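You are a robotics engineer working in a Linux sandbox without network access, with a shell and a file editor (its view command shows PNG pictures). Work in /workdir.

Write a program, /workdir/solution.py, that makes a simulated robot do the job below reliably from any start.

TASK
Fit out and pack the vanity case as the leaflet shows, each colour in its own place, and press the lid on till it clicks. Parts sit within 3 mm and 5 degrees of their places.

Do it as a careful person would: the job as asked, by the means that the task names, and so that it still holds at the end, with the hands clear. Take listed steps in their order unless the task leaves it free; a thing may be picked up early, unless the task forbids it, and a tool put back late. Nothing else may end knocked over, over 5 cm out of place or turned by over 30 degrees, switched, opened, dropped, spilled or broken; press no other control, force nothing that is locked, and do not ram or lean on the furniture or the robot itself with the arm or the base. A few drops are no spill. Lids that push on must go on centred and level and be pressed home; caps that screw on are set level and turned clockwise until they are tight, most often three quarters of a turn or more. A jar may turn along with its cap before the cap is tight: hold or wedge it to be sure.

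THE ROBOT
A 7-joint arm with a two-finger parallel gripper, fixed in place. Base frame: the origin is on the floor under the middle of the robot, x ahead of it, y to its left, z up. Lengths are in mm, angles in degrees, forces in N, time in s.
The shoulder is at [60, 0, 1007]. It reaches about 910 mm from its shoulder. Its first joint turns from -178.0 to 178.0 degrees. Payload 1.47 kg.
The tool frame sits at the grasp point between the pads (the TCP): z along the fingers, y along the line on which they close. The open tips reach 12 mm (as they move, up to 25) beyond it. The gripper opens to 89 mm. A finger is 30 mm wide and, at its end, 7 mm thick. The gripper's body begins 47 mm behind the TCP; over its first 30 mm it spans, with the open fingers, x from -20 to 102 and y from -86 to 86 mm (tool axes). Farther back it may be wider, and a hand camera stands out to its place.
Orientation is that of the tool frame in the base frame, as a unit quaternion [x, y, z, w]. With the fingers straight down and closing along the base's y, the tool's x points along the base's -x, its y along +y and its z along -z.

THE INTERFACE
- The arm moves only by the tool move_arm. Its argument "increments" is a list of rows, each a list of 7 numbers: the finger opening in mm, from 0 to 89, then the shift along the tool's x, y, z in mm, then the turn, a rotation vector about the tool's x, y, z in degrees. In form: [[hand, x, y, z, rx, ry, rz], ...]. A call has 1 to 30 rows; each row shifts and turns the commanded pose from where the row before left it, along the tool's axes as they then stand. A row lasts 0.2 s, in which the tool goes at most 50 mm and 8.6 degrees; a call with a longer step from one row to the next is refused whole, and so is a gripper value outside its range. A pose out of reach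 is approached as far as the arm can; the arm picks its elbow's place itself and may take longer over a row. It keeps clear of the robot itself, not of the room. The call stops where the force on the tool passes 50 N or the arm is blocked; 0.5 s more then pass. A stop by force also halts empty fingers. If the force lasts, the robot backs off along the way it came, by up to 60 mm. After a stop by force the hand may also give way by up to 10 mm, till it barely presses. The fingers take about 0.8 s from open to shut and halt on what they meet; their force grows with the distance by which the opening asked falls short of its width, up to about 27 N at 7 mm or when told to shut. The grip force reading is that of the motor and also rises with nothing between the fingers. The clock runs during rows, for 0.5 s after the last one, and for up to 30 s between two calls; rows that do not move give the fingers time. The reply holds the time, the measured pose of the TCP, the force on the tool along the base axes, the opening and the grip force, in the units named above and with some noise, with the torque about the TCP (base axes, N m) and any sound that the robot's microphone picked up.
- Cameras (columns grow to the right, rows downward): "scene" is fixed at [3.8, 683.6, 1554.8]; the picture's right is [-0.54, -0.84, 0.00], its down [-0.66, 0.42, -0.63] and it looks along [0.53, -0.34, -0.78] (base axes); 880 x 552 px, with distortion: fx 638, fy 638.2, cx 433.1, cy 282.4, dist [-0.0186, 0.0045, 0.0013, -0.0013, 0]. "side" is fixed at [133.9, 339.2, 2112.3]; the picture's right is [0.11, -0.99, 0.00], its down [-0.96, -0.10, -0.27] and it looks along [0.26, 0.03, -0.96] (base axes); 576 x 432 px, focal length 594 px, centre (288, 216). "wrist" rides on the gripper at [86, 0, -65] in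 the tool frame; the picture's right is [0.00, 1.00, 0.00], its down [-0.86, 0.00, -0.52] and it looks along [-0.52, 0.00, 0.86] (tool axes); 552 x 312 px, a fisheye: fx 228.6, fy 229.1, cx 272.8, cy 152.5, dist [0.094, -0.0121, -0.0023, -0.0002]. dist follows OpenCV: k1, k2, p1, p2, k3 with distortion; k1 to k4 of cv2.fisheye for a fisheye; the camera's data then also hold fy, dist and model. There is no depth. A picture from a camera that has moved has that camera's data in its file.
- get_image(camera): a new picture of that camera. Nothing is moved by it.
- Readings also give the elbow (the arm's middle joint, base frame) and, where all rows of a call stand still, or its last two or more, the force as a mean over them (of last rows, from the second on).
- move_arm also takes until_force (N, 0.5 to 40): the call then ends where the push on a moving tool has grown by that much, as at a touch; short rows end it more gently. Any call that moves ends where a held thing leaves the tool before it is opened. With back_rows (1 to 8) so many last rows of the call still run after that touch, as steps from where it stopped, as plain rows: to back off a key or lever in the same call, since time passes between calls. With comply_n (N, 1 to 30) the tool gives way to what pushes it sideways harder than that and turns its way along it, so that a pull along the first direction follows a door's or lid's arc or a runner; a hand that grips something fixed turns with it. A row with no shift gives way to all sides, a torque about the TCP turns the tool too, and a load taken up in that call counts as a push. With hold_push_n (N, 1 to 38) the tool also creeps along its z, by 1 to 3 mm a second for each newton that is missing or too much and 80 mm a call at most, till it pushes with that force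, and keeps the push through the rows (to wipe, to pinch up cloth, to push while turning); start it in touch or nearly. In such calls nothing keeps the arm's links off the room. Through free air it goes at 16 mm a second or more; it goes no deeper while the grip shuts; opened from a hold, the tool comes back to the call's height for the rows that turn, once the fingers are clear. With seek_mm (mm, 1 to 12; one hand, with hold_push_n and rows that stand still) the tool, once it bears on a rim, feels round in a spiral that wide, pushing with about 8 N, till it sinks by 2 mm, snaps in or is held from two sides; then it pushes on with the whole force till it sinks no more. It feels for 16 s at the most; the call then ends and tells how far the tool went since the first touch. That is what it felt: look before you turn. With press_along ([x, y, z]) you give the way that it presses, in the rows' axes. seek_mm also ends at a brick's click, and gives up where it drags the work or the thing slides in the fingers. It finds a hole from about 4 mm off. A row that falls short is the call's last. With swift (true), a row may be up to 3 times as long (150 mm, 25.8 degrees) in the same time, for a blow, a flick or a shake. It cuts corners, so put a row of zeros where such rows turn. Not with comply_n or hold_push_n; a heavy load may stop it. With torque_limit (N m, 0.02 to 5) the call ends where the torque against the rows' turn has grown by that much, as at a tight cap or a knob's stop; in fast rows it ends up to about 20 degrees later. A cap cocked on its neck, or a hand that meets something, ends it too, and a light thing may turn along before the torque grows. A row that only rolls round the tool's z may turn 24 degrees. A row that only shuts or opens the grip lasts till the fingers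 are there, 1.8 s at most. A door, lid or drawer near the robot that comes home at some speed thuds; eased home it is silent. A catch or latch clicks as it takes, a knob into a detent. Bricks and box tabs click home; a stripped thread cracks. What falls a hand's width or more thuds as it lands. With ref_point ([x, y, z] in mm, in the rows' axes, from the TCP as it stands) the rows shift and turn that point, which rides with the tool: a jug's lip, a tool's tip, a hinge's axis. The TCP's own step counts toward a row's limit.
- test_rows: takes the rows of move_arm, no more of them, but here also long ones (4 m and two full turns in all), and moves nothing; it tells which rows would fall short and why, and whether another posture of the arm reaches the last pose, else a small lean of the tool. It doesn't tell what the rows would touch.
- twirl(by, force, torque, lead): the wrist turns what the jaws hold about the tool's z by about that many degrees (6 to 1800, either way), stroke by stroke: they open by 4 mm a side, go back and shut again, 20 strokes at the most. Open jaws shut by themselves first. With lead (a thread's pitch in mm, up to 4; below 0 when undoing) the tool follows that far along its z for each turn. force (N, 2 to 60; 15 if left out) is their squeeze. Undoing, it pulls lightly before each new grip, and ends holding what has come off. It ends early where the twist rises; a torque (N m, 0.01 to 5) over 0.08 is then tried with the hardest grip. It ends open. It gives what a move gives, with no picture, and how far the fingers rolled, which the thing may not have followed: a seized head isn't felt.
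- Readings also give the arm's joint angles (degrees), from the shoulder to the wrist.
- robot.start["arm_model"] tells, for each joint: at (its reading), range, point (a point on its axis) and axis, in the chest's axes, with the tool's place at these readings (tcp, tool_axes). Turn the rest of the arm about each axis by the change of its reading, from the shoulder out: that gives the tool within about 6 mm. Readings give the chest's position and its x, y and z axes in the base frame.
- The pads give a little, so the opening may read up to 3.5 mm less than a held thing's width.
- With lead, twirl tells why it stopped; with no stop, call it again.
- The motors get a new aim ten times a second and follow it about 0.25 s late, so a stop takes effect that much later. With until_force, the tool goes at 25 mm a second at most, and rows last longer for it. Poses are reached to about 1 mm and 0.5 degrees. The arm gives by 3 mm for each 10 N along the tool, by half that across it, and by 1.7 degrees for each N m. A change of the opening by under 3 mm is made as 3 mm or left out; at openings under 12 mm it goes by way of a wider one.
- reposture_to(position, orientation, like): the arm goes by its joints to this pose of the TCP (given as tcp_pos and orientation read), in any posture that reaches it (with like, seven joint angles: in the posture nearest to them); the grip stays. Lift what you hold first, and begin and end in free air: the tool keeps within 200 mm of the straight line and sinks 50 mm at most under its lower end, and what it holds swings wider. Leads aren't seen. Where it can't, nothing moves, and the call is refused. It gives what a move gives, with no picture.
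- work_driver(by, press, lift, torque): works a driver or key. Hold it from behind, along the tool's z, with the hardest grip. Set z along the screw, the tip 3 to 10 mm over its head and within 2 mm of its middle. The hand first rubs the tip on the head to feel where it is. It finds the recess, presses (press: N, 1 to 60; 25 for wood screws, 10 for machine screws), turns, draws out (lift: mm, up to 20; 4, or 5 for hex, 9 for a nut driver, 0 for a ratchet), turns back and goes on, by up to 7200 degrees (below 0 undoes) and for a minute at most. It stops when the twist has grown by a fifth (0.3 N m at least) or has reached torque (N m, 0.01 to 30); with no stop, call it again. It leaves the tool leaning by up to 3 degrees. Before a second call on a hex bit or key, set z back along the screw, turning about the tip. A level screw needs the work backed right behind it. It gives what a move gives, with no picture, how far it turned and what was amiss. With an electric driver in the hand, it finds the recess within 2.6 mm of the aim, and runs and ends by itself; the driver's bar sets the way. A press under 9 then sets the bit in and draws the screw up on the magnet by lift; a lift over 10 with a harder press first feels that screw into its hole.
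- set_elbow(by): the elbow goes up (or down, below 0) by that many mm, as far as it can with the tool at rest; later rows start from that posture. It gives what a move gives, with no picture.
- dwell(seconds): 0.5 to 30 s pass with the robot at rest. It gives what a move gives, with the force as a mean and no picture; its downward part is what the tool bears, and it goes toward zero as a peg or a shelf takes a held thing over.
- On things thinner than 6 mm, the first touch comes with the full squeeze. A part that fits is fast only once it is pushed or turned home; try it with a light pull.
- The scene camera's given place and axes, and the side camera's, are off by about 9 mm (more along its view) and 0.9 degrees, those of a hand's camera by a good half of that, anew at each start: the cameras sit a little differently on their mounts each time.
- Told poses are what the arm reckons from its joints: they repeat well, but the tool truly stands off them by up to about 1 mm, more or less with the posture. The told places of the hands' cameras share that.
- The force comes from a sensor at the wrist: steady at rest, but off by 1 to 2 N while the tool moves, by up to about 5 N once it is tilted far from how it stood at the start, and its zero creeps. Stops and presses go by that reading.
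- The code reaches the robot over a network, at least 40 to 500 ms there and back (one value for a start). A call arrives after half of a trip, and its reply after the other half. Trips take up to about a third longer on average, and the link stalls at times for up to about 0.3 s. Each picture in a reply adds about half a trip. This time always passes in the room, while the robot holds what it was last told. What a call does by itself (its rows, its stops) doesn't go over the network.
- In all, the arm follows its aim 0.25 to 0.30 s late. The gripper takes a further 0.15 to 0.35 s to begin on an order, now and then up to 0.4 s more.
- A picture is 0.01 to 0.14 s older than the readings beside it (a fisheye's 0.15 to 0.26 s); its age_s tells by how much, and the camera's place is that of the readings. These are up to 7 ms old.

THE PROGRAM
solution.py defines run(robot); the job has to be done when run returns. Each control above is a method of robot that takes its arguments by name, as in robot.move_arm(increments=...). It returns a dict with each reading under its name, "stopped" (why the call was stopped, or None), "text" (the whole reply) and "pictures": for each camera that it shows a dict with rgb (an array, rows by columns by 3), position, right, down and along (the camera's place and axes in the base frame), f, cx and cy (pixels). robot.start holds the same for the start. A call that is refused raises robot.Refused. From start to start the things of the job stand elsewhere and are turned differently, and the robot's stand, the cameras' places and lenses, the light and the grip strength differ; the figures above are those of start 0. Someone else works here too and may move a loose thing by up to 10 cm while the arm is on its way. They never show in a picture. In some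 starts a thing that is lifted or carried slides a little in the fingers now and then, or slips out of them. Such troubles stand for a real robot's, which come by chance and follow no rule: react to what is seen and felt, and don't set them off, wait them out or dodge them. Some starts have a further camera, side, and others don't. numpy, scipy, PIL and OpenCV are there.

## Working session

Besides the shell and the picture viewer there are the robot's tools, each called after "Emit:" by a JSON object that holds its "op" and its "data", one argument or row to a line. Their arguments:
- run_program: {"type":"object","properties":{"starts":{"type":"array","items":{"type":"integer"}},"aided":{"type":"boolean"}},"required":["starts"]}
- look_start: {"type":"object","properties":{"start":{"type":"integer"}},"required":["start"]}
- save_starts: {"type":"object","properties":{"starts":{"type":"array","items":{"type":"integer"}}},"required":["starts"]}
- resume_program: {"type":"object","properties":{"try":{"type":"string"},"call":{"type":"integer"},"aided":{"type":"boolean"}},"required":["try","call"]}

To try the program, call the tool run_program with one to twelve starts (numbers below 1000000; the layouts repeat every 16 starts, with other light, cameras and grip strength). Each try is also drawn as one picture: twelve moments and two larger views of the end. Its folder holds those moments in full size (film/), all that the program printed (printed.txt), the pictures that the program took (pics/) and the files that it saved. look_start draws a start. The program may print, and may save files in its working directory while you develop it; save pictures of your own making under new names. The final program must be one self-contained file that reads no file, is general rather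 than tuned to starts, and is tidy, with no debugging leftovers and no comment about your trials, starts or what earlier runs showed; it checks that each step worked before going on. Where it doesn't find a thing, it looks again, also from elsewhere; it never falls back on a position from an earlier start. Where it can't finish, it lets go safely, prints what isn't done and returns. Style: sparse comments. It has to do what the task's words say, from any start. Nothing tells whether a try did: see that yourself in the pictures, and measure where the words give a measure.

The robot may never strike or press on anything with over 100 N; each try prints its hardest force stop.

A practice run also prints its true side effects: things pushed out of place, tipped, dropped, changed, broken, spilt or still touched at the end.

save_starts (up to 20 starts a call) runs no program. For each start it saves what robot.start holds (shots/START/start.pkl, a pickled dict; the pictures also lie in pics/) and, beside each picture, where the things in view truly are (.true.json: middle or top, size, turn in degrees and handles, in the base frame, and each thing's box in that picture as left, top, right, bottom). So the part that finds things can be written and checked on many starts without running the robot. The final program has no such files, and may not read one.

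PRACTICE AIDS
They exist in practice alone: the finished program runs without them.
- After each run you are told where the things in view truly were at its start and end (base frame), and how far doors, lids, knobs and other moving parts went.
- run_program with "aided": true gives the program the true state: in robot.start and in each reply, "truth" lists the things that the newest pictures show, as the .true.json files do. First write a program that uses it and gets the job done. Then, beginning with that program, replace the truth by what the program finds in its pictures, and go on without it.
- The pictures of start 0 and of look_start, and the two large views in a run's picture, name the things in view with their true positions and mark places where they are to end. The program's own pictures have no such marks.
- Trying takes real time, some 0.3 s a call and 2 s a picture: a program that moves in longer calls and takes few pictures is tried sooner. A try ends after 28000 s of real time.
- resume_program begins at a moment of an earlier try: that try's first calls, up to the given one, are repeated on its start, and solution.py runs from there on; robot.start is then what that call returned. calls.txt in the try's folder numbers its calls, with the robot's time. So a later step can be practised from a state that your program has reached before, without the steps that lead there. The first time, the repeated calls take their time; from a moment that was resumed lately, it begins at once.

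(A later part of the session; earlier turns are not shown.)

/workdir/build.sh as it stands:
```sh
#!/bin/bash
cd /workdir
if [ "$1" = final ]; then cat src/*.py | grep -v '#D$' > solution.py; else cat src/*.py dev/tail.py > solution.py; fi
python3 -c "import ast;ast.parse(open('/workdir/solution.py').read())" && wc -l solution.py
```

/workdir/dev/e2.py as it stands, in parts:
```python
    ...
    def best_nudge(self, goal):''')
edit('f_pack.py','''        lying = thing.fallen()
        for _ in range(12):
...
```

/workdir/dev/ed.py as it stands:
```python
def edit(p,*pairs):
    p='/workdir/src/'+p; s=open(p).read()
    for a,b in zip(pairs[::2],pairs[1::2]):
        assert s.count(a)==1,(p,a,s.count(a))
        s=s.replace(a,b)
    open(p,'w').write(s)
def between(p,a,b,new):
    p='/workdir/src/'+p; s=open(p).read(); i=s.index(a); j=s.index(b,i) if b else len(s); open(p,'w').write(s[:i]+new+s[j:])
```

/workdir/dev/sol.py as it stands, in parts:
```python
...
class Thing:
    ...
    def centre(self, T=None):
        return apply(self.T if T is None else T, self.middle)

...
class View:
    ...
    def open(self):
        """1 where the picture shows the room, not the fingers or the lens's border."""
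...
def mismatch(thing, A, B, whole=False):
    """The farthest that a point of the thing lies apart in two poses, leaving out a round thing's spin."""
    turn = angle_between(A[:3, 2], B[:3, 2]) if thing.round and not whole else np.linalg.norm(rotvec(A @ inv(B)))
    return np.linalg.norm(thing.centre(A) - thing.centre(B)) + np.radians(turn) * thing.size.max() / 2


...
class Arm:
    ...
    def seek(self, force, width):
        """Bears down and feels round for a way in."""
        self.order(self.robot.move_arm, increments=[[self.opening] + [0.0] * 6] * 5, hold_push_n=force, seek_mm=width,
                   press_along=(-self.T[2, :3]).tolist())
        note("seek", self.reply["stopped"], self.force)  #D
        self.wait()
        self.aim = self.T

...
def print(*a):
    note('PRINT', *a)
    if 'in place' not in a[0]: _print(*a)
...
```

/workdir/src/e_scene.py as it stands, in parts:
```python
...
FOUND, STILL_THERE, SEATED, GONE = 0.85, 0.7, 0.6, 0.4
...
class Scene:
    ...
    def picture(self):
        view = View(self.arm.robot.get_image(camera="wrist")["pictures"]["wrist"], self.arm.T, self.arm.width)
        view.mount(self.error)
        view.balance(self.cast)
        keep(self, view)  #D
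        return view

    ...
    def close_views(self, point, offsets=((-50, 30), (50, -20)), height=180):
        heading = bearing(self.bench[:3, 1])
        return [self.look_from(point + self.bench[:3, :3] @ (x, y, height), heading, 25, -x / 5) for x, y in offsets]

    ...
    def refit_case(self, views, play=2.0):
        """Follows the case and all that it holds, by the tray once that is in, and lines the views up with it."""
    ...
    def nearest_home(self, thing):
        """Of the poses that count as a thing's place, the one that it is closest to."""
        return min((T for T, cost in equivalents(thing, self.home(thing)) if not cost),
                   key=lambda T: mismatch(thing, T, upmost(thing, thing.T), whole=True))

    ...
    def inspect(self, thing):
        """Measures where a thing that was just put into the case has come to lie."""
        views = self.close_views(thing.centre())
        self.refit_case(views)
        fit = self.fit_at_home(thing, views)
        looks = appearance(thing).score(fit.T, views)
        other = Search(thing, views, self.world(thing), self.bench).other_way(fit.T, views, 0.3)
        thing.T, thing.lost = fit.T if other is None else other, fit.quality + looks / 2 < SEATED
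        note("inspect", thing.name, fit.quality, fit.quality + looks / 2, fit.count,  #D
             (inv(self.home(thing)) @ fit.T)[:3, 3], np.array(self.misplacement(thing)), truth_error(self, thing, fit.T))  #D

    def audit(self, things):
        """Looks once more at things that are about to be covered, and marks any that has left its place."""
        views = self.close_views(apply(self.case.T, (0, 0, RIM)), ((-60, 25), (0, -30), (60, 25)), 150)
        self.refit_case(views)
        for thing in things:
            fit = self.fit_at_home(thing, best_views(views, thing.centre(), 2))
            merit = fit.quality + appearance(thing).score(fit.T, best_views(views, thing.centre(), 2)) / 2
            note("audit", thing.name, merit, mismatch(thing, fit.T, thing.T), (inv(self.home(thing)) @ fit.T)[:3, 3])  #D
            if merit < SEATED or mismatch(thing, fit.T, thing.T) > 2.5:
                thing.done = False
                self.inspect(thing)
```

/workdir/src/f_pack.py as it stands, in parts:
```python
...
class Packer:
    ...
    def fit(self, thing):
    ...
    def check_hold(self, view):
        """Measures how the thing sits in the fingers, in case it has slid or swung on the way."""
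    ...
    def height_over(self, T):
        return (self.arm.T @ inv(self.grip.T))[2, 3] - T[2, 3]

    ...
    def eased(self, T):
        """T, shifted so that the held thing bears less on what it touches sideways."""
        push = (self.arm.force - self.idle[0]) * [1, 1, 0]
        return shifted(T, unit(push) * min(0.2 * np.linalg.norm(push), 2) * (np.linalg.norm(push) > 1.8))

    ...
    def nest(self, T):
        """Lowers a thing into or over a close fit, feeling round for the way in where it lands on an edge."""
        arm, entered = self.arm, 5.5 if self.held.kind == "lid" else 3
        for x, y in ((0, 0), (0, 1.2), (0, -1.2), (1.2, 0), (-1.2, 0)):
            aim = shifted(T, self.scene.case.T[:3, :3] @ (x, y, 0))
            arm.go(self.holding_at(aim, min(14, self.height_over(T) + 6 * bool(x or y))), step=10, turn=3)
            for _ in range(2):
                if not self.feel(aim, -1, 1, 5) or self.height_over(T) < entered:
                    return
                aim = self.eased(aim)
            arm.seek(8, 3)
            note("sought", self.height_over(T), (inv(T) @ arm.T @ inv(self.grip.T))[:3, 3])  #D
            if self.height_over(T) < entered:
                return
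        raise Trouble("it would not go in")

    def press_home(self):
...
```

```bash
cd /workdir; cat runs/029_start99/printed.txt | cut -c1-200; tail -3 runs/029_start99/calls.txt | cut -c1-300; grep -h "ends" runs/029*/notes.txt | awk '{print $NF}' | sort -n | tail -8; grep -n -B16 -A30 "would not go in" runs/029_start99/notes.txt | cut -c1-200
```

```text
long divider: the arm stopped: stopped in row 6: the held thing left the tool; the commanded pose is now the measured one
long divider: it has slid in the fingers
tray: it would not go in
The case is packed and its lid has clicked home.
627 1398.7 s get_image
628 1400.6 s move_arm
629 1403.0 s move_arm
-0.65
-0.65
-0.64
-0.55
-0.52
-0.48
-0.46
-0.37
181- 878.0 p76  seek stopped in row 5: it sank and bears again, or is held from two sides; the commanded pose is now the measured one [ 1.7  1.3 -0.2]
182- 879.2 p76  sought 5.09 [-0.55 -1.66  5.09]
183- 885.4 p76  feel -1 True 4.79 [-0.07  0.49  0.4 ] [ 0.01 -0.04  0.  ]
184- 888.3 p76  feel -1 True 5.00 [0.21 0.35 0.4 ] [ 0.02 -0.05  0.  ]
185- 888.3 p76  REPLY stopped in row 5: it sank and bears again, or is held from two sides; the commanded pose is now the measured one None 8.10 [600.1 317.4 867.3] False
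186- 897.2 p76  seek stopped in row 5: it sank and bears again, or is held from two sides; the commanded pose is now the measured one [-1.  -0.4  1.2]
187- 898.5 p76  sought 4.60 [0.87 0.51 4.6 ]
188- 904.5 p76  feel -1 True 4.70 [-0.28 -0.42  1.8 ] [-0.21 -0.07  0.06]
189- 907.4 p76  feel -1 True 4.80 [-0.07  0.21  0.1 ] [-0.01  0.06  0.  ]
190- 924.8 p76  seek None [ 1.5 -7.3  7.3]
191- 926.0 p76  sought 4.20 [ 0.02 -0.2   4.2 ]
192- 931.3 p76  feel -1 True 4.00 [0.21 0.21 0.6 ] [-0.1  -0.03  0.09]
193- 934.3 p76  feel -1 True 4.00 [0.07 0.64 0.2 ] [ 0.03 -0.01  0.01]
194- 934.3 p76  REPLY stopped in row 5: it sank and bears again, or is held from two sides; the commanded pose is now the measured one None 8.10 [598.2 316.9 866.2] False
195- 943.2 p76  seek stopped in row 5: it sank and bears again, or is held from two sides; the commanded pose is now the measured one [1.2 0.1 1.2]
196- 944.5 p76  sought 3.40 [ 0.23 -1.01  3.4 ]
197: 944.5 p76  PRINT tray: it would not go in
198- 956.2 p77  in hand 0.59 1.18 0.58 452 [ 0.9   0.21 10.37] [-0.05 -0.04 -0.16] 8.10 err [-1.6  1.3 -0.6] yaw -0 tilt 0
199- 967.1 p77  feel 4 False 4.34 [-0.07  0.35 -0.9 ] [-0.06 -0.    0.  ]
200- 969.7 p77  feel -1 False -0.16 [-0.21  0.35 -0.4 ] [ 0.01 -0.01  0.01]
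201- 983.0 p79  locate tray [1.44] err [-0.6  0.5  0.4] yaw -0 tilt 0
202- 983.0 p79  plan 0.00 (0.00 0.00 0.00 26 17)
203- 988.6 p80  recheck tray 1.41 0.73 511 0.95 err [-1.1  0.7  0.1] yaw -0 tilt 0
204- 995.8 p80  take tray 8.10 [ 0.54 -0.04 -0.23] [0.  0.  0.2] [ 18.  42.  44. 100. -35.  54. -58.]
205- 995.8 p81  in hand 1.22 1.22 0.58 445 [-0.2   0.09 -0.38] [ 0.16 -0.01 -0.06] 8.10 err [-1.4  0.6 -0.1] yaw 0 tilt 0
206-1007.8 p82  in hand 1.32 1.32 0.67 442 [-1.16  0.07  0.24] [ 0.01 -0.29  0.09] 8.10 err [ 0.1  0.8 -0.9] yaw -0 tilt 0
207-1007.8 p82  case 0.70 38 [-0.54  0.6   0.  ] -0.13
208-1019.1 p82  feel -1 False -0.47 [-0.14  0.28  0.8 ] [-0.12 -0.04 -0.01]
209-1028.6 p84  case 0.44 72 [1.28 0.53 0.  ] -0.43
210-1028.6 p84  inspect tray 0.80 1.45 1023 [-1.69  0.06  0.1 ] [1.63 0.22] err [ 0.5  1.2 -0. ] yaw -0 tilt 0
211-1028.6 p84  PRINT tray: in place
212-1028.6 p84  plan 3.22 (0.30 0.01 2.90 38 24)
213-1034.9 p85  recheck silver lipstick 0.75 0.50 133 1.03 err [-1.   1.3 -0.1] yaw 0 tilt 0
214-1034.9 p85  ends silver lipstick -0.89
215-1042.5 p85  take silver lipstick 20.40 [0.1  0.27 0.11] [-0.1  0.2  0.4] [-12.  10.  39. 141.  -8.  35. -72.]
216-1042.5 p86  in hand 0.90 0.90 0.37 95 [-0.07  0.02  0.11] [-0.   -0.03  0.  ] 20.40 err [-0.2  0.8  0.1] yaw 0 tilt 0
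217-1052.5 p87  in hand 1.07 1.07 0.48 116 [0.33 0.06 2.35] [-0.02 -0.89  0.09] 19.90 err [-1.   0.4  0.2] yaw 0 tilt 0
218-1052.5 p87  case 0.71 336 [0.11 0.6  0.  ] -0.52
219-1059.8 p87  feel 4 False 4.38 [-0.21  0.07  0.2 ] [-0.03 -0.03  0.  ]
220-1062.8 p87  feel -1 True 3.38 [-0.42  0.28  1.1 ] [-0.07 -0.01  0.  ]
221-1075.6 p89  case 0.80 416 [ 1.3   0.32 -0.  ] -0.48
222-1075.6 p89  ends silver lipstick -1.81
223-1075.6 p89  inspect silver lipstick 0.45 0.95 335 [-0.18  0.04  0.05] [0.19 1.19] err [ 0.5  0.7 -0.3] yaw -1 tilt 0
224-1075.6 p89  PRINT silver lipstick: in place
225-1075.6 p89  plan 0.50 (0.30 0.00 0.20 38 29)
226-1080.3 p90  recheck orange lipstick 1.49 0.78 139 0.18 err [ 0.4  0.8 -0.6] yaw -0 tilt 0
227-1080.3 p90  ends orange lipstick -0.76
```

```bash
cd /workdir; python3 - <<'EOF'
import re,glob,numpy as np
rows=[]
for f in sorted(glob.glob('runs/02[89]*/notes.txt')):
    for l in open(f):
        m=re.search(r'audit (.*?) ([\d.]+) ([\d.]+) \[(.*)\]',l)
        if m:
            v=np.array(m[4].split(),float); rows.append((f[5:17],m[1],float(m[2]),float(m[3]),np.linalg.norm(v[:2]),v))
for k in ('bottle','pot','lipstick','compact','divider'):
    r=[x for x in rows if k in x[1]]; o=np.array([x[4] for x in r]); print(k,len(r),np.percentile(o,[50,90,99,100]).round(2))
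    for x in r:
        if x[4]>2.3: print('   ',x)
EOF
```

```text
bottle 72 [0.73 1.39 1.94 2.23]
pot 72 [0.91 1.61 2.99 5.13]
    ('029_start98/', 'blue pot', 1.07, 4.07, np.float64(5.1326114210994), array([ 5.09, -0.66,  0.09]))
lipstick 72 [1.07 2.03 2.91 3.03]
    ('028_start82/', 'silver lipstick', 1.36, 2.21, np.float64(2.854119829299394), array([1.34, 2.52, 0.01]))
    ('028_start82/', 'orange lipstick', 1.14, 2.14, np.float64(3.0338424481175683), array([1.99, 2.29, 0.02]))
    ('028_start94/', 'orange lipstick', 1.1, 2.59, np.float64(2.610134096172072), array([-0.68,  2.52,  0.06]))
    ('029_start97/', 'orange lipstick', 1.09, 2.2, np.float64(2.3067076104266007), array([-0.35,  2.28,  0.06]))
compact 24 [1.26 1.67 1.73 1.73]
divider 72 [0.35 0.61 0.7  0.7 ]
```

```bash
cd /workdir; grep -n "blue pot" runs/029_start98/notes.txt | cut -c1-200; grep -n -B8 -A12 "left the tool" runs/029_start98/notes.txt | cut -c1-200 | head -90; grep "orange" runs/028_start94/notes.txt runs/029_start97/notes.txt | cut -c1-200
```

```text
7:  44.6 p10  locate blue pot [1.23 0.88 0.42] err [0.4 0.8 0.6] yaw -171 tilt 0
103: 425.2 p43  recheck blue pot 1.09 0.54 163 0.70 err [0.9 0.4 0.6] yaw -173 tilt 0
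104: 432.3 p43  take blue pot 39.60 [-0.07  0.46 -0.64] [-0.1 -0.1  0. ] [-11.  47.  72. 117. -56.  57.  -9.]
111: 465.9 p47  inspect blue pot 0.46 1.03 249 [1.4  1.7  0.13] [2.21 0.01] err [ 0.8 -0.1  0.4] yaw -62 tilt 0
113: 478.9 p47  take blue pot 38.40 [ 0.51 -0.02 -0.15] [-0.5 -0.1  0.1] [-18.  55.  58.  82. -48.  69.  -2.]
117: 493.3 p50  inspect blue pot 0.46 1.01 250 [1.18 0.48 0.13] [1.28 0.01] err [0.4 0.1 0.4] yaw -18 tilt 0
118: 493.3 p50  PRINT blue pot: in place
191: 761.5 p79  audit blue pot 1.07 4.07 [ 5.09 -0.66  0.09]
193: 767.9 p81  inspect blue pot 0.49 1.06 244 [ 4.78 -0.51  0.13] [4.82 0.01] err [1.1 0.4 0.4] yaw -15 tilt 0
196: 779.3 p81  take blue pot 38.40 [-0.51 -0.11  0.2 ] [0.1 0.3 0.3] [ 28.  45.  -6.  74.  -5.  68. -52.]
200: 795.2 p84  inspect blue pot 0.47 1.03 249 [0.78 0.37 0.13] [0.88 0.01] err [0.6 0.7 0.4] yaw 13 tilt 0
201: 795.2 p84  PRINT blue pot: in place
115- 483.6 p48  feel -1 False 0.13 [-0.07 -0.21  2.1 ] [-0.04  0.01  0.01]
116- 493.3 p50  case 0.80 156 [ 0.97 -0.64  0.  ] -0.03
117- 493.3 p50  inspect blue pot 0.46 1.01 250 [1.18 0.48 0.13] [1.28 0.01] err [0.4 0.1 0.4] yaw -18 tilt 0
118- 493.3 p50  PRINT blue pot: in place
119- 493.3 p50  plan 3.73 (0.40 0.00 3.32 58 44)
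120- 498.5 p51  recheck yellow pot 1.18 0.55 164 0.24 err [0.7 0.7 0.9] yaw -49 tilt 0
121- 505.4 p51  take yellow pot 39.60 [-0.39 -0.1  -0.31] [-0.5 -0.2  2.5] [-17.  37.  61. 116. -42.  51.  50.]
122- 505.4 p52  in hand 1.03 1.03 0.46 185 [ 0.35  0.05 -0.18] [ 0.    0.03 -0.  ] 39.60 err [0.6 0.5 0.8] yaw -47 tilt 0
123: 511.0 p52  REPLY stopped in row 14: the held thing left the tool; the commanded pose is now the measured one None 8.00 [641.4 203.5 911.9] False
124: 515.4 p52  PRINT yellow pot: the arm stopped: stopped in row 14: the held thing left the tool; the commanded pose is now the measured one
125- 525.6 p54  locate yellow pot [1.46 0.65 0.59] err [0.2 0.6 0.2] yaw 62 tilt 74
126- 525.6 p54  plan 7.41 (1 1.18 5.23 52 49)
127- 525.6 p54  plan 3.72 (0.40 0.00 3.32 58 44)
128- 534.4 p55  recheck yellow pot 1.47 0.76 192 1.08 err [1.2 0.2 0.2] yaw 62 tilt 74
129- 540.2 p55  take yellow pot 39.60 [-0.13 -0.03 -0.31] [-0.2 -0.1  0.7] [ 11.  65.  48.  47. -54.  98. -33.]
130- 540.2 p56  in hand 1.04 1.04 0.50 57 [0.64 0.05 0.15] [-0.    0.06 -0.01] 39.60 err [ 0.8 -1.1  0.6] yaw -38 tilt 74
131: 545.3 p56  REPLY stopped in row 17: the held thing left the tool; the commanded pose is now the measured one thud 0.00 [434.6 267.1 897.5] False
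132: 550.4 p56  PRINT yellow pot: the arm stopped: stopped in row 17: the held thing left the tool; the commanded pose is now the measured one
133- 559.6 p57  contorted [-75.7  35.7 117.3 144.  -36.5  33.2  20.1]
134- 566.9 p57  straightened [ 42.7  -5.1   1.6 100.8   0.1  84.4  -0.1]
135- 569.5 p58  locate yellow pot [1.39 1.39 1.38] err [ 1.2 -0.1 -0.5] yaw 92 tilt 180
136- 569.5 p58  plan inf None
137- 569.5 p58  plan 7.70 (0.00 2.69 5.01 58 49)
138- 569.5 p58  plan 7.60 (0.00 2.59 5.01 58 49)
139- 569.5 p58  plan 9.02 (1 3.18 4.84 58 49)
140- 569.5 p58  plan 7.98 (0.00 4.56 3.41 58 49)
141- 569.5 p58  plan 9.89 (0.00 6.48 3.41 58 49)
142- 569.5 p58  plan 13.11 (1 4.41 7.70 58 49)
143- 569.5 p58  plan 7.60 (0.00 2.59 5.01 58 49)
144- 569.5 p58  plan 7.98 (0.00 4.56 3.41 58 49)
runs/028_start94/notes.txt:  49.4 p10  locate orange lipstick [1.32 1.3  0.29] err [-0.2  1.4 -0.1] yaw 1 tilt 0
runs/028_start94/notes.txt: 692.2 p66  recheck orange lipstick 0.98 0.63 130 0.92 err [-0.4  0.8 -0.1] yaw 0 tilt 0
runs/028_start94/notes.txt: 700.2 p66  take orange lipstick 20.10 [ 0.75 -0.75  0.71] [0.  0.2 0.2] [  6.  30.  16. 109. -11.  43. -60.]
runs/028_start94/notes.txt: 737.9 p70  inspect orange lipstick 0.64 1.26 254 [-0.45  1.07  0.1 ] [1.17 0.16] err [-0.7  0.8  0. ] yaw -0 tilt 0
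runs/028_start94/notes.txt: 737.9 p70  PRINT orange lipstick: in place
runs/028_start94/notes.txt: 844.7 p83  audit orange lipstick 1.10 2.59 [-0.68  2.52  0.06]
runs/028_start94/notes.txt: 851.8 p85  inspect orange lipstick 0.63 1.21 290 [-0.4   0.7   0.05] [0.81 0.31] err [-0.7  0.4 -0. ] yaw -0 tilt 0
runs/028_start94/notes.txt: 851.8 p85  PRINT orange lipstick: in place
runs/029_start97/notes.txt:  45.0 p10  locate orange lipstick [1.36 1.35 0.35] err [ 1.  -0.2  2.4] yaw 0 tilt 0
runs/029_start97/notes.txt:  45.0 p10  ends orange lipstick -1.59
runs/029_start97/notes.txt: 658.0 p69  recheck orange lipstick 1.47 0.81 139 1.45 err [ 2.3 -0.3  2.4] yaw 0 tilt 0
runs/029_start97/notes.txt: 658.0 p69  ends orange lipstick -0.76
runs/029_start97/notes.txt: 665.3 p69  take orange lipstick 19.90 [-0.47  0.3   0.55] [0.  0.  0.7] [-12.  50.  41.  86. -35.  56.  81.]
runs/029_start97/notes.txt: 697.8 p73  ends orange lipstick -1.58
runs/029_start97/notes.txt: 697.8 p73  inspect orange lipstick 0.57 1.16 262 [-0.27  0.93  0.05] [0.97 0.07] err [ 1.5 -0.5  1.6] yaw -0 tilt 0
runs/029_start97/notes.txt: 697.8 p73  PRINT orange lipstick: in place
runs/029_start97/notes.txt: 849.1 p91  audit orange lipstick 1.09 2.20 [-0.35  2.28  0.06]
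```

```bash
cd /workdir; for d in runs/02[89]*; do echo -n "${d:5} "; grep -B1 "inspect tray" $d/notes.txt | grep -v '^--' | awk '{$1="";$2="";printf "%s |", $0}' | cut -c1-330; echo; done; echo; for d in runs/02[89]*; do echo -n "${d:5} "; awk '/take lid/{f=1} f&&/feel|sought/{printf "%s %s %s %s %s|", $3,$4,$5,$6,$7}' $d/notes.txt | cut -c1-200; echo; done
```

```text
028_start80   case 0.28 72 [ 0.43 -0.49 0. ] -0.10 |  inspect tray 0.78 1.46 1021 [0.32 0.51 0.02] [0.6 0.1] err [1.2 1.1 0.7] yaw -0 tilt 0 |

028_start81   case 0.35 82 [2.58 1.14 0. ] -0.04 |  inspect tray 0.77 1.41 1035 [-1.95 -0.32 0.28] [1.98 0.32] err [-0.1 1.6 0.3] yaw -0 tilt 0 |

028_start82   case 0.49 77 [2.76 1.22 0. ] -0.03 |  inspect tray 0.82 1.44 1028 [-2.83 0.11 0.48] [2.83 0.29] err [0.4 1.6 0.6] yaw 0 tilt 0 |  case 0.60 82 [2.74 2.05 0. ] -0.06 |  inspect tray 0.49 1.09 1023 [-1.24 -0.88 -0.69] [1.48 0.78] err [ 1.4 2.2 -0.6] yaw 0 tilt 0 |

028_start83   case 0.62 73 [0.67 1.32 0. ] -0.10 |  inspect tray 0.62 1.24 1016 [-0.96 -1.53 0.71] [1.81 0.53] err [-1.1 0.2 0.1] yaw 0 tilt 0 |

028_start84   case 0.44 73 [2.34 0.36 0. ] 0.05 |  inspect tray 0.78 1.41 1013 [-1.91 -0.13 0.21] [1.94 0.34] err [0.5 0.1 0.9] yaw -0 tilt 0 |

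028_start85   case 0.25 88 [0.62 0.2 0. ] -0.14 |  inspect tray 0.71 1.35 1032 [0.08 0.85 0.26] [0.89 0.24] err [0.4 0. 0.1] yaw -0 tilt 0 |

028_start86   case 0.37 84 [-0.25 0.66 0. ] -0.00 |  inspect tray 0.82 1.49 1033 [ 0.49 0.14 -0.1 ] [0.54 0.32] err [0. 0.4 0.3] yaw 0 tilt 0 |

028_start87   case 0.53 82 [1.17 1.29 0. ] 0.13 |  inspect tray 0.63 1.24 1022 [-1.17 -1.03 -0.55] [1.53 0.45] err [ 1.6 0.4 -0.1] yaw 0 tilt 0 |

028_start88   case 0.38 65 [-0.07 -0.79 0. ] 0.01 |  inspect tray 0.80 1.45 1021 [-0.35 0.59 0.17] [0.75 0.22] err [-0.2 -1.2 0.4] yaw -0 tilt 0 |

028_start89   case 0.38 89 [ 2.36 -0.38 -0. ] 0.25 |  inspect tray 0.79 1.40 1019 [-2.4 0.06 0.06] [2.4 0.26] err [-0.2 -1. 0.5] yaw 0 tilt 0 |

028_start90   case 0.53 77 [ 0.66 -0.2 0. ] 0.01 |  inspect tray 0.82 1.48 1019 [ 0.47 0.51 -0.27] [0.75 0.25] err [ 2.5 -0.2 -0.7] yaw -0 tilt 0 |

028_start94   case 0.39 75 [ 2.63 1.33 -0. ] 0.05 |  inspect tray 0.81 1.46 1029 [-2.63 -0.16 0.29] [2.63 0.39] err [-0. 0.6 0.5] yaw -0 tilt 0 |

029_start100   case 0.39 107 [ 0.65 -0.58 0. ] -0.22 |  inspect tray 0.83 1.50 1030 [ 0.89 0.8 -0.02] [1.2 0.21] err [1.9 0.2 0.2] yaw -0 tilt 0 |

029_start101   case 0.54 82 [0.22 1.85 0. ] -0.01 |  inspect tray 0.61 1.21 1034 [ 0.49 -1.22 0.91] [1.62 0.56] err [0.5 0.2 1.8] yaw 0 tilt 0 |

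029_start102   case 0.42 78 [ 2.29 -0.59 0. ] 0.23 |  inspect tray 0.83 1.49 1022 [-2.24 0.24 0. ] [2.24 0.25] err [ 0.6 -0.8 -0.5] yaw -0 tilt 0 |

029_start103   case 0.61 51 [1.79 1.23 0. ] -0.19 |  inspect tray 0.59 1.21 1018 [-0.74 -1.69 0.1 ] [1.78 0.62] err [0.7 0.8 0.7] yaw 0 tilt 0 |

029_start105   case 0.67 51 [1.14 0.8 0. ] -0.02 |  inspect tray 0.65 1.26 1026 [-0.3 -1.46 0.66] [1.58 0.68] err [-0.3 0.2 0.8] yaw 0 tilt 0 |

029_start106   case 0.54 78 [ 1.56 1.25 -0. ] -0.09 |  inspect tray 0.59 1.22 1025 [-1.87 -0.61 -0.15] [1.95 0.4 ] err [-0.6 0.5 0.7] yaw 0 tilt 0 |

029_start107   case 0.38 72 [ 1.28 -0.04 0. ] 0.05 |  inspect tray 0.71 1.31 1021 [-1.7 -0.76 1.03] [2.1 0.32] err [ 0. -0.3 0.8] yaw -0 tilt 0 |

029_start108   case 0.54 80 [0.11 0.76 0. ] -0.09 |  inspect tray 0.78 1.44 1027 [ 0.68 -0.68 0.07] [0.97 0.08] err [ 0.4 -0. 0.3] yaw -0 tilt 0 |

029_start96   case 0.39 82 [ 1.31 -0. -0. ] 0.11 |  inspect tray 0.73 1.35 1026 [-2.36 -0.6 0.15] [2.43 0.28] err [-0.7 -0.7 0.3] yaw 0 tilt 0 |

029_start97   case 0.45 82 [1.08 1.82 0. ] -0.03 |  inspect tray 0.76 1.38 1024 [-1.09 -1.97 -0.03] [2.24 0.25] err [ 2. -0.7 1.8] yaw -0 tilt 0 |

029_start98   case 0.39 51 [ 2.27 -0.35 0. ] -0.05 |  inspect tray 0.80 1.45 1024 [-0.76 -0.17 0. ] [0.78 0.21] err [0.4 0.3 0.5] yaw 0 tilt 0 |

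029_start99   case 0.44 72 [1.28 0.53 0. ] -0.43 |  inspect tray 0.80 1.45 1023 [-1.69 0.06 0.1 ] [1.63 0.22] err [ 0.5 1.2 -0. ] yaw -0 tilt 0 |


028_start80 feel -1 True 2.67 [-0.28|

028_start81 feel -1 True 9.55 [|feel -1 True 1.94 [|

028_start82 feel -1 True 10.48 [|feel -1 True 10.31 [|sought 1.53 [2.72 0.47 1.53]|

028_start83 feel -1 True 11.76 [|feel -1 True 10.37 [-0.5|sought 3.66 [-0.62 -0.05 3.66]|

028_start84 feel -1 True 10.49 [|feel -1 True 1.58 [|

028_start85 feel -1 True 1.69 [-0.85|

028_start86 feel -1 False 1.10 [|

028_start87 feel -1 True 10.25 [-0.57|feel -1 True 10.74 [-0.49|sought 1.28 [ 0.13 -1.84|

028_start88 feel 4 False 3.91 [|feel -1 True 0.42 [-0.35|feel -1 True 2.16 [|

028_start89 feel -1 True 2.47 [-0.|

028_start90 feel -1 True 2.16 [|

028_start94 feel -1 True 10.54 [|feel -1 True 10.24 [-0.21|sought 4.62 [ 0.71 -1.16|feel -1 True 2.64 [|

029_start100 feel -1 True 2.23 [|

029_start101 feel -1 True 11.05 [|feel -1 True 11.05 [|sought 2.73 [-2.31 -2.99 2.73]|

029_start102 feel -1 True 1.19 [-0.5|

029_start103 feel -1 True 0.93 [|

029_start105 feel -1 True 2.50 [|

029_start106 feel -1 True 2.42 [|

029_start107 feel -1 True 11.73 [-0.35|feel -1 True 3.83 [|

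029_start108 feel -1 True 2.67 [-0.21|

029_start96 feel -1 True 9.85 [-0.14|feel -1 True 9.85 [|sought 0.78 [2.07 1.35 0.78]|

029_start97 feel -1 True 9.76 [-0.21|feel -1 True 9.76 [-0.21|sought 0.55 [ 0.33 -1.55|

029_start98 feel -1 True 2.05 [-1.27|

029_start99 feel -1 True 1.24 [-0.57|
```

```bash
cd /workdir/dev; cat > e1.py <<'EOF'
from ed import *
edit('e_scene.py',
'''        views = self.close_views(thing.centre())
        self.refit_case(views)
''','''        views = self.close_views(thing.centre())
        if thing is not self.tray:  # Its edges would be taken for the case's.
            self.refit_case(views)
''',
'''            if merit < SEATED or mismatch(thing, fit.T, thing.T) > 2.5:
''','''            offset = 0 if thing.snug else mismatch(thing, fit.T, self.nearest_home(thing))
            if merit < SEATED or max(mismatch(thing, fit.T, thing.T), offset) > 2.5:
''')
edit('f_pack.py',
'''                aim = self.eased(aim)
            arm.seek(8, 3)
''','''                aim = self.eased(aim)
            if self.held.kind != "lid":
                self.check_hold(self.scene.picture())
                if self.height_over(T) < entered:
                    return
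            arm.seek(8, 3)
''')
EOF
python3 e1.py; rm e1.py; grep -n "def mismatch" -A14 ../src/*.py
```

```text
../src/b2_view.py:243:def mismatch(thing, A, B, whole=False):
../src/b2_view.py-244-    """The farthest that a point of the thing lies apart in two poses, leaving out a round thing's spin."""
../src/b2_view.py-245-    turn = angle_between(A[:3, 2], B[:3, 2]) if thing.round and not whole else np.linalg.norm(rotvec(A @ inv(B)))
../src/b2_view.py-246-    return np.linalg.norm(thing.centre(A) - thing.centre(B)) + np.radians(turn) * thing.size.max() / 2
../src/b2_view.py-247-
../src/b2_view.py-248-
../src/b2_view.py-249-def calibrate(case, views, world, error, reaches):
../src/b2_view.py-250-    """Finds the hand camera's mounting error together with the case's pose."""
../src/b2_view.py-251-    stiffness = np.diag(1 / np.array([8, 8, 8, 0.8, 0.8, 0.8, 100, 100, 100, 30]))
../src/b2_view.py-252-    for reach in reaches:
../src/b2_view.py-253-        for view in views:
../src/b2_view.py-254-            view.mount(error)
../src/b2_view.py-255-        found = [e for e in (Edges(view, case, case.T, world) for view in views) if len(e.points) > 3]
../src/b2_view.py-256-        for edges in found:
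../src/b2_view.py-257-            edges.match(case.T, reach)
```

```bash
cd /workdir; ./build.sh
```

```text
2166 solution.py
```

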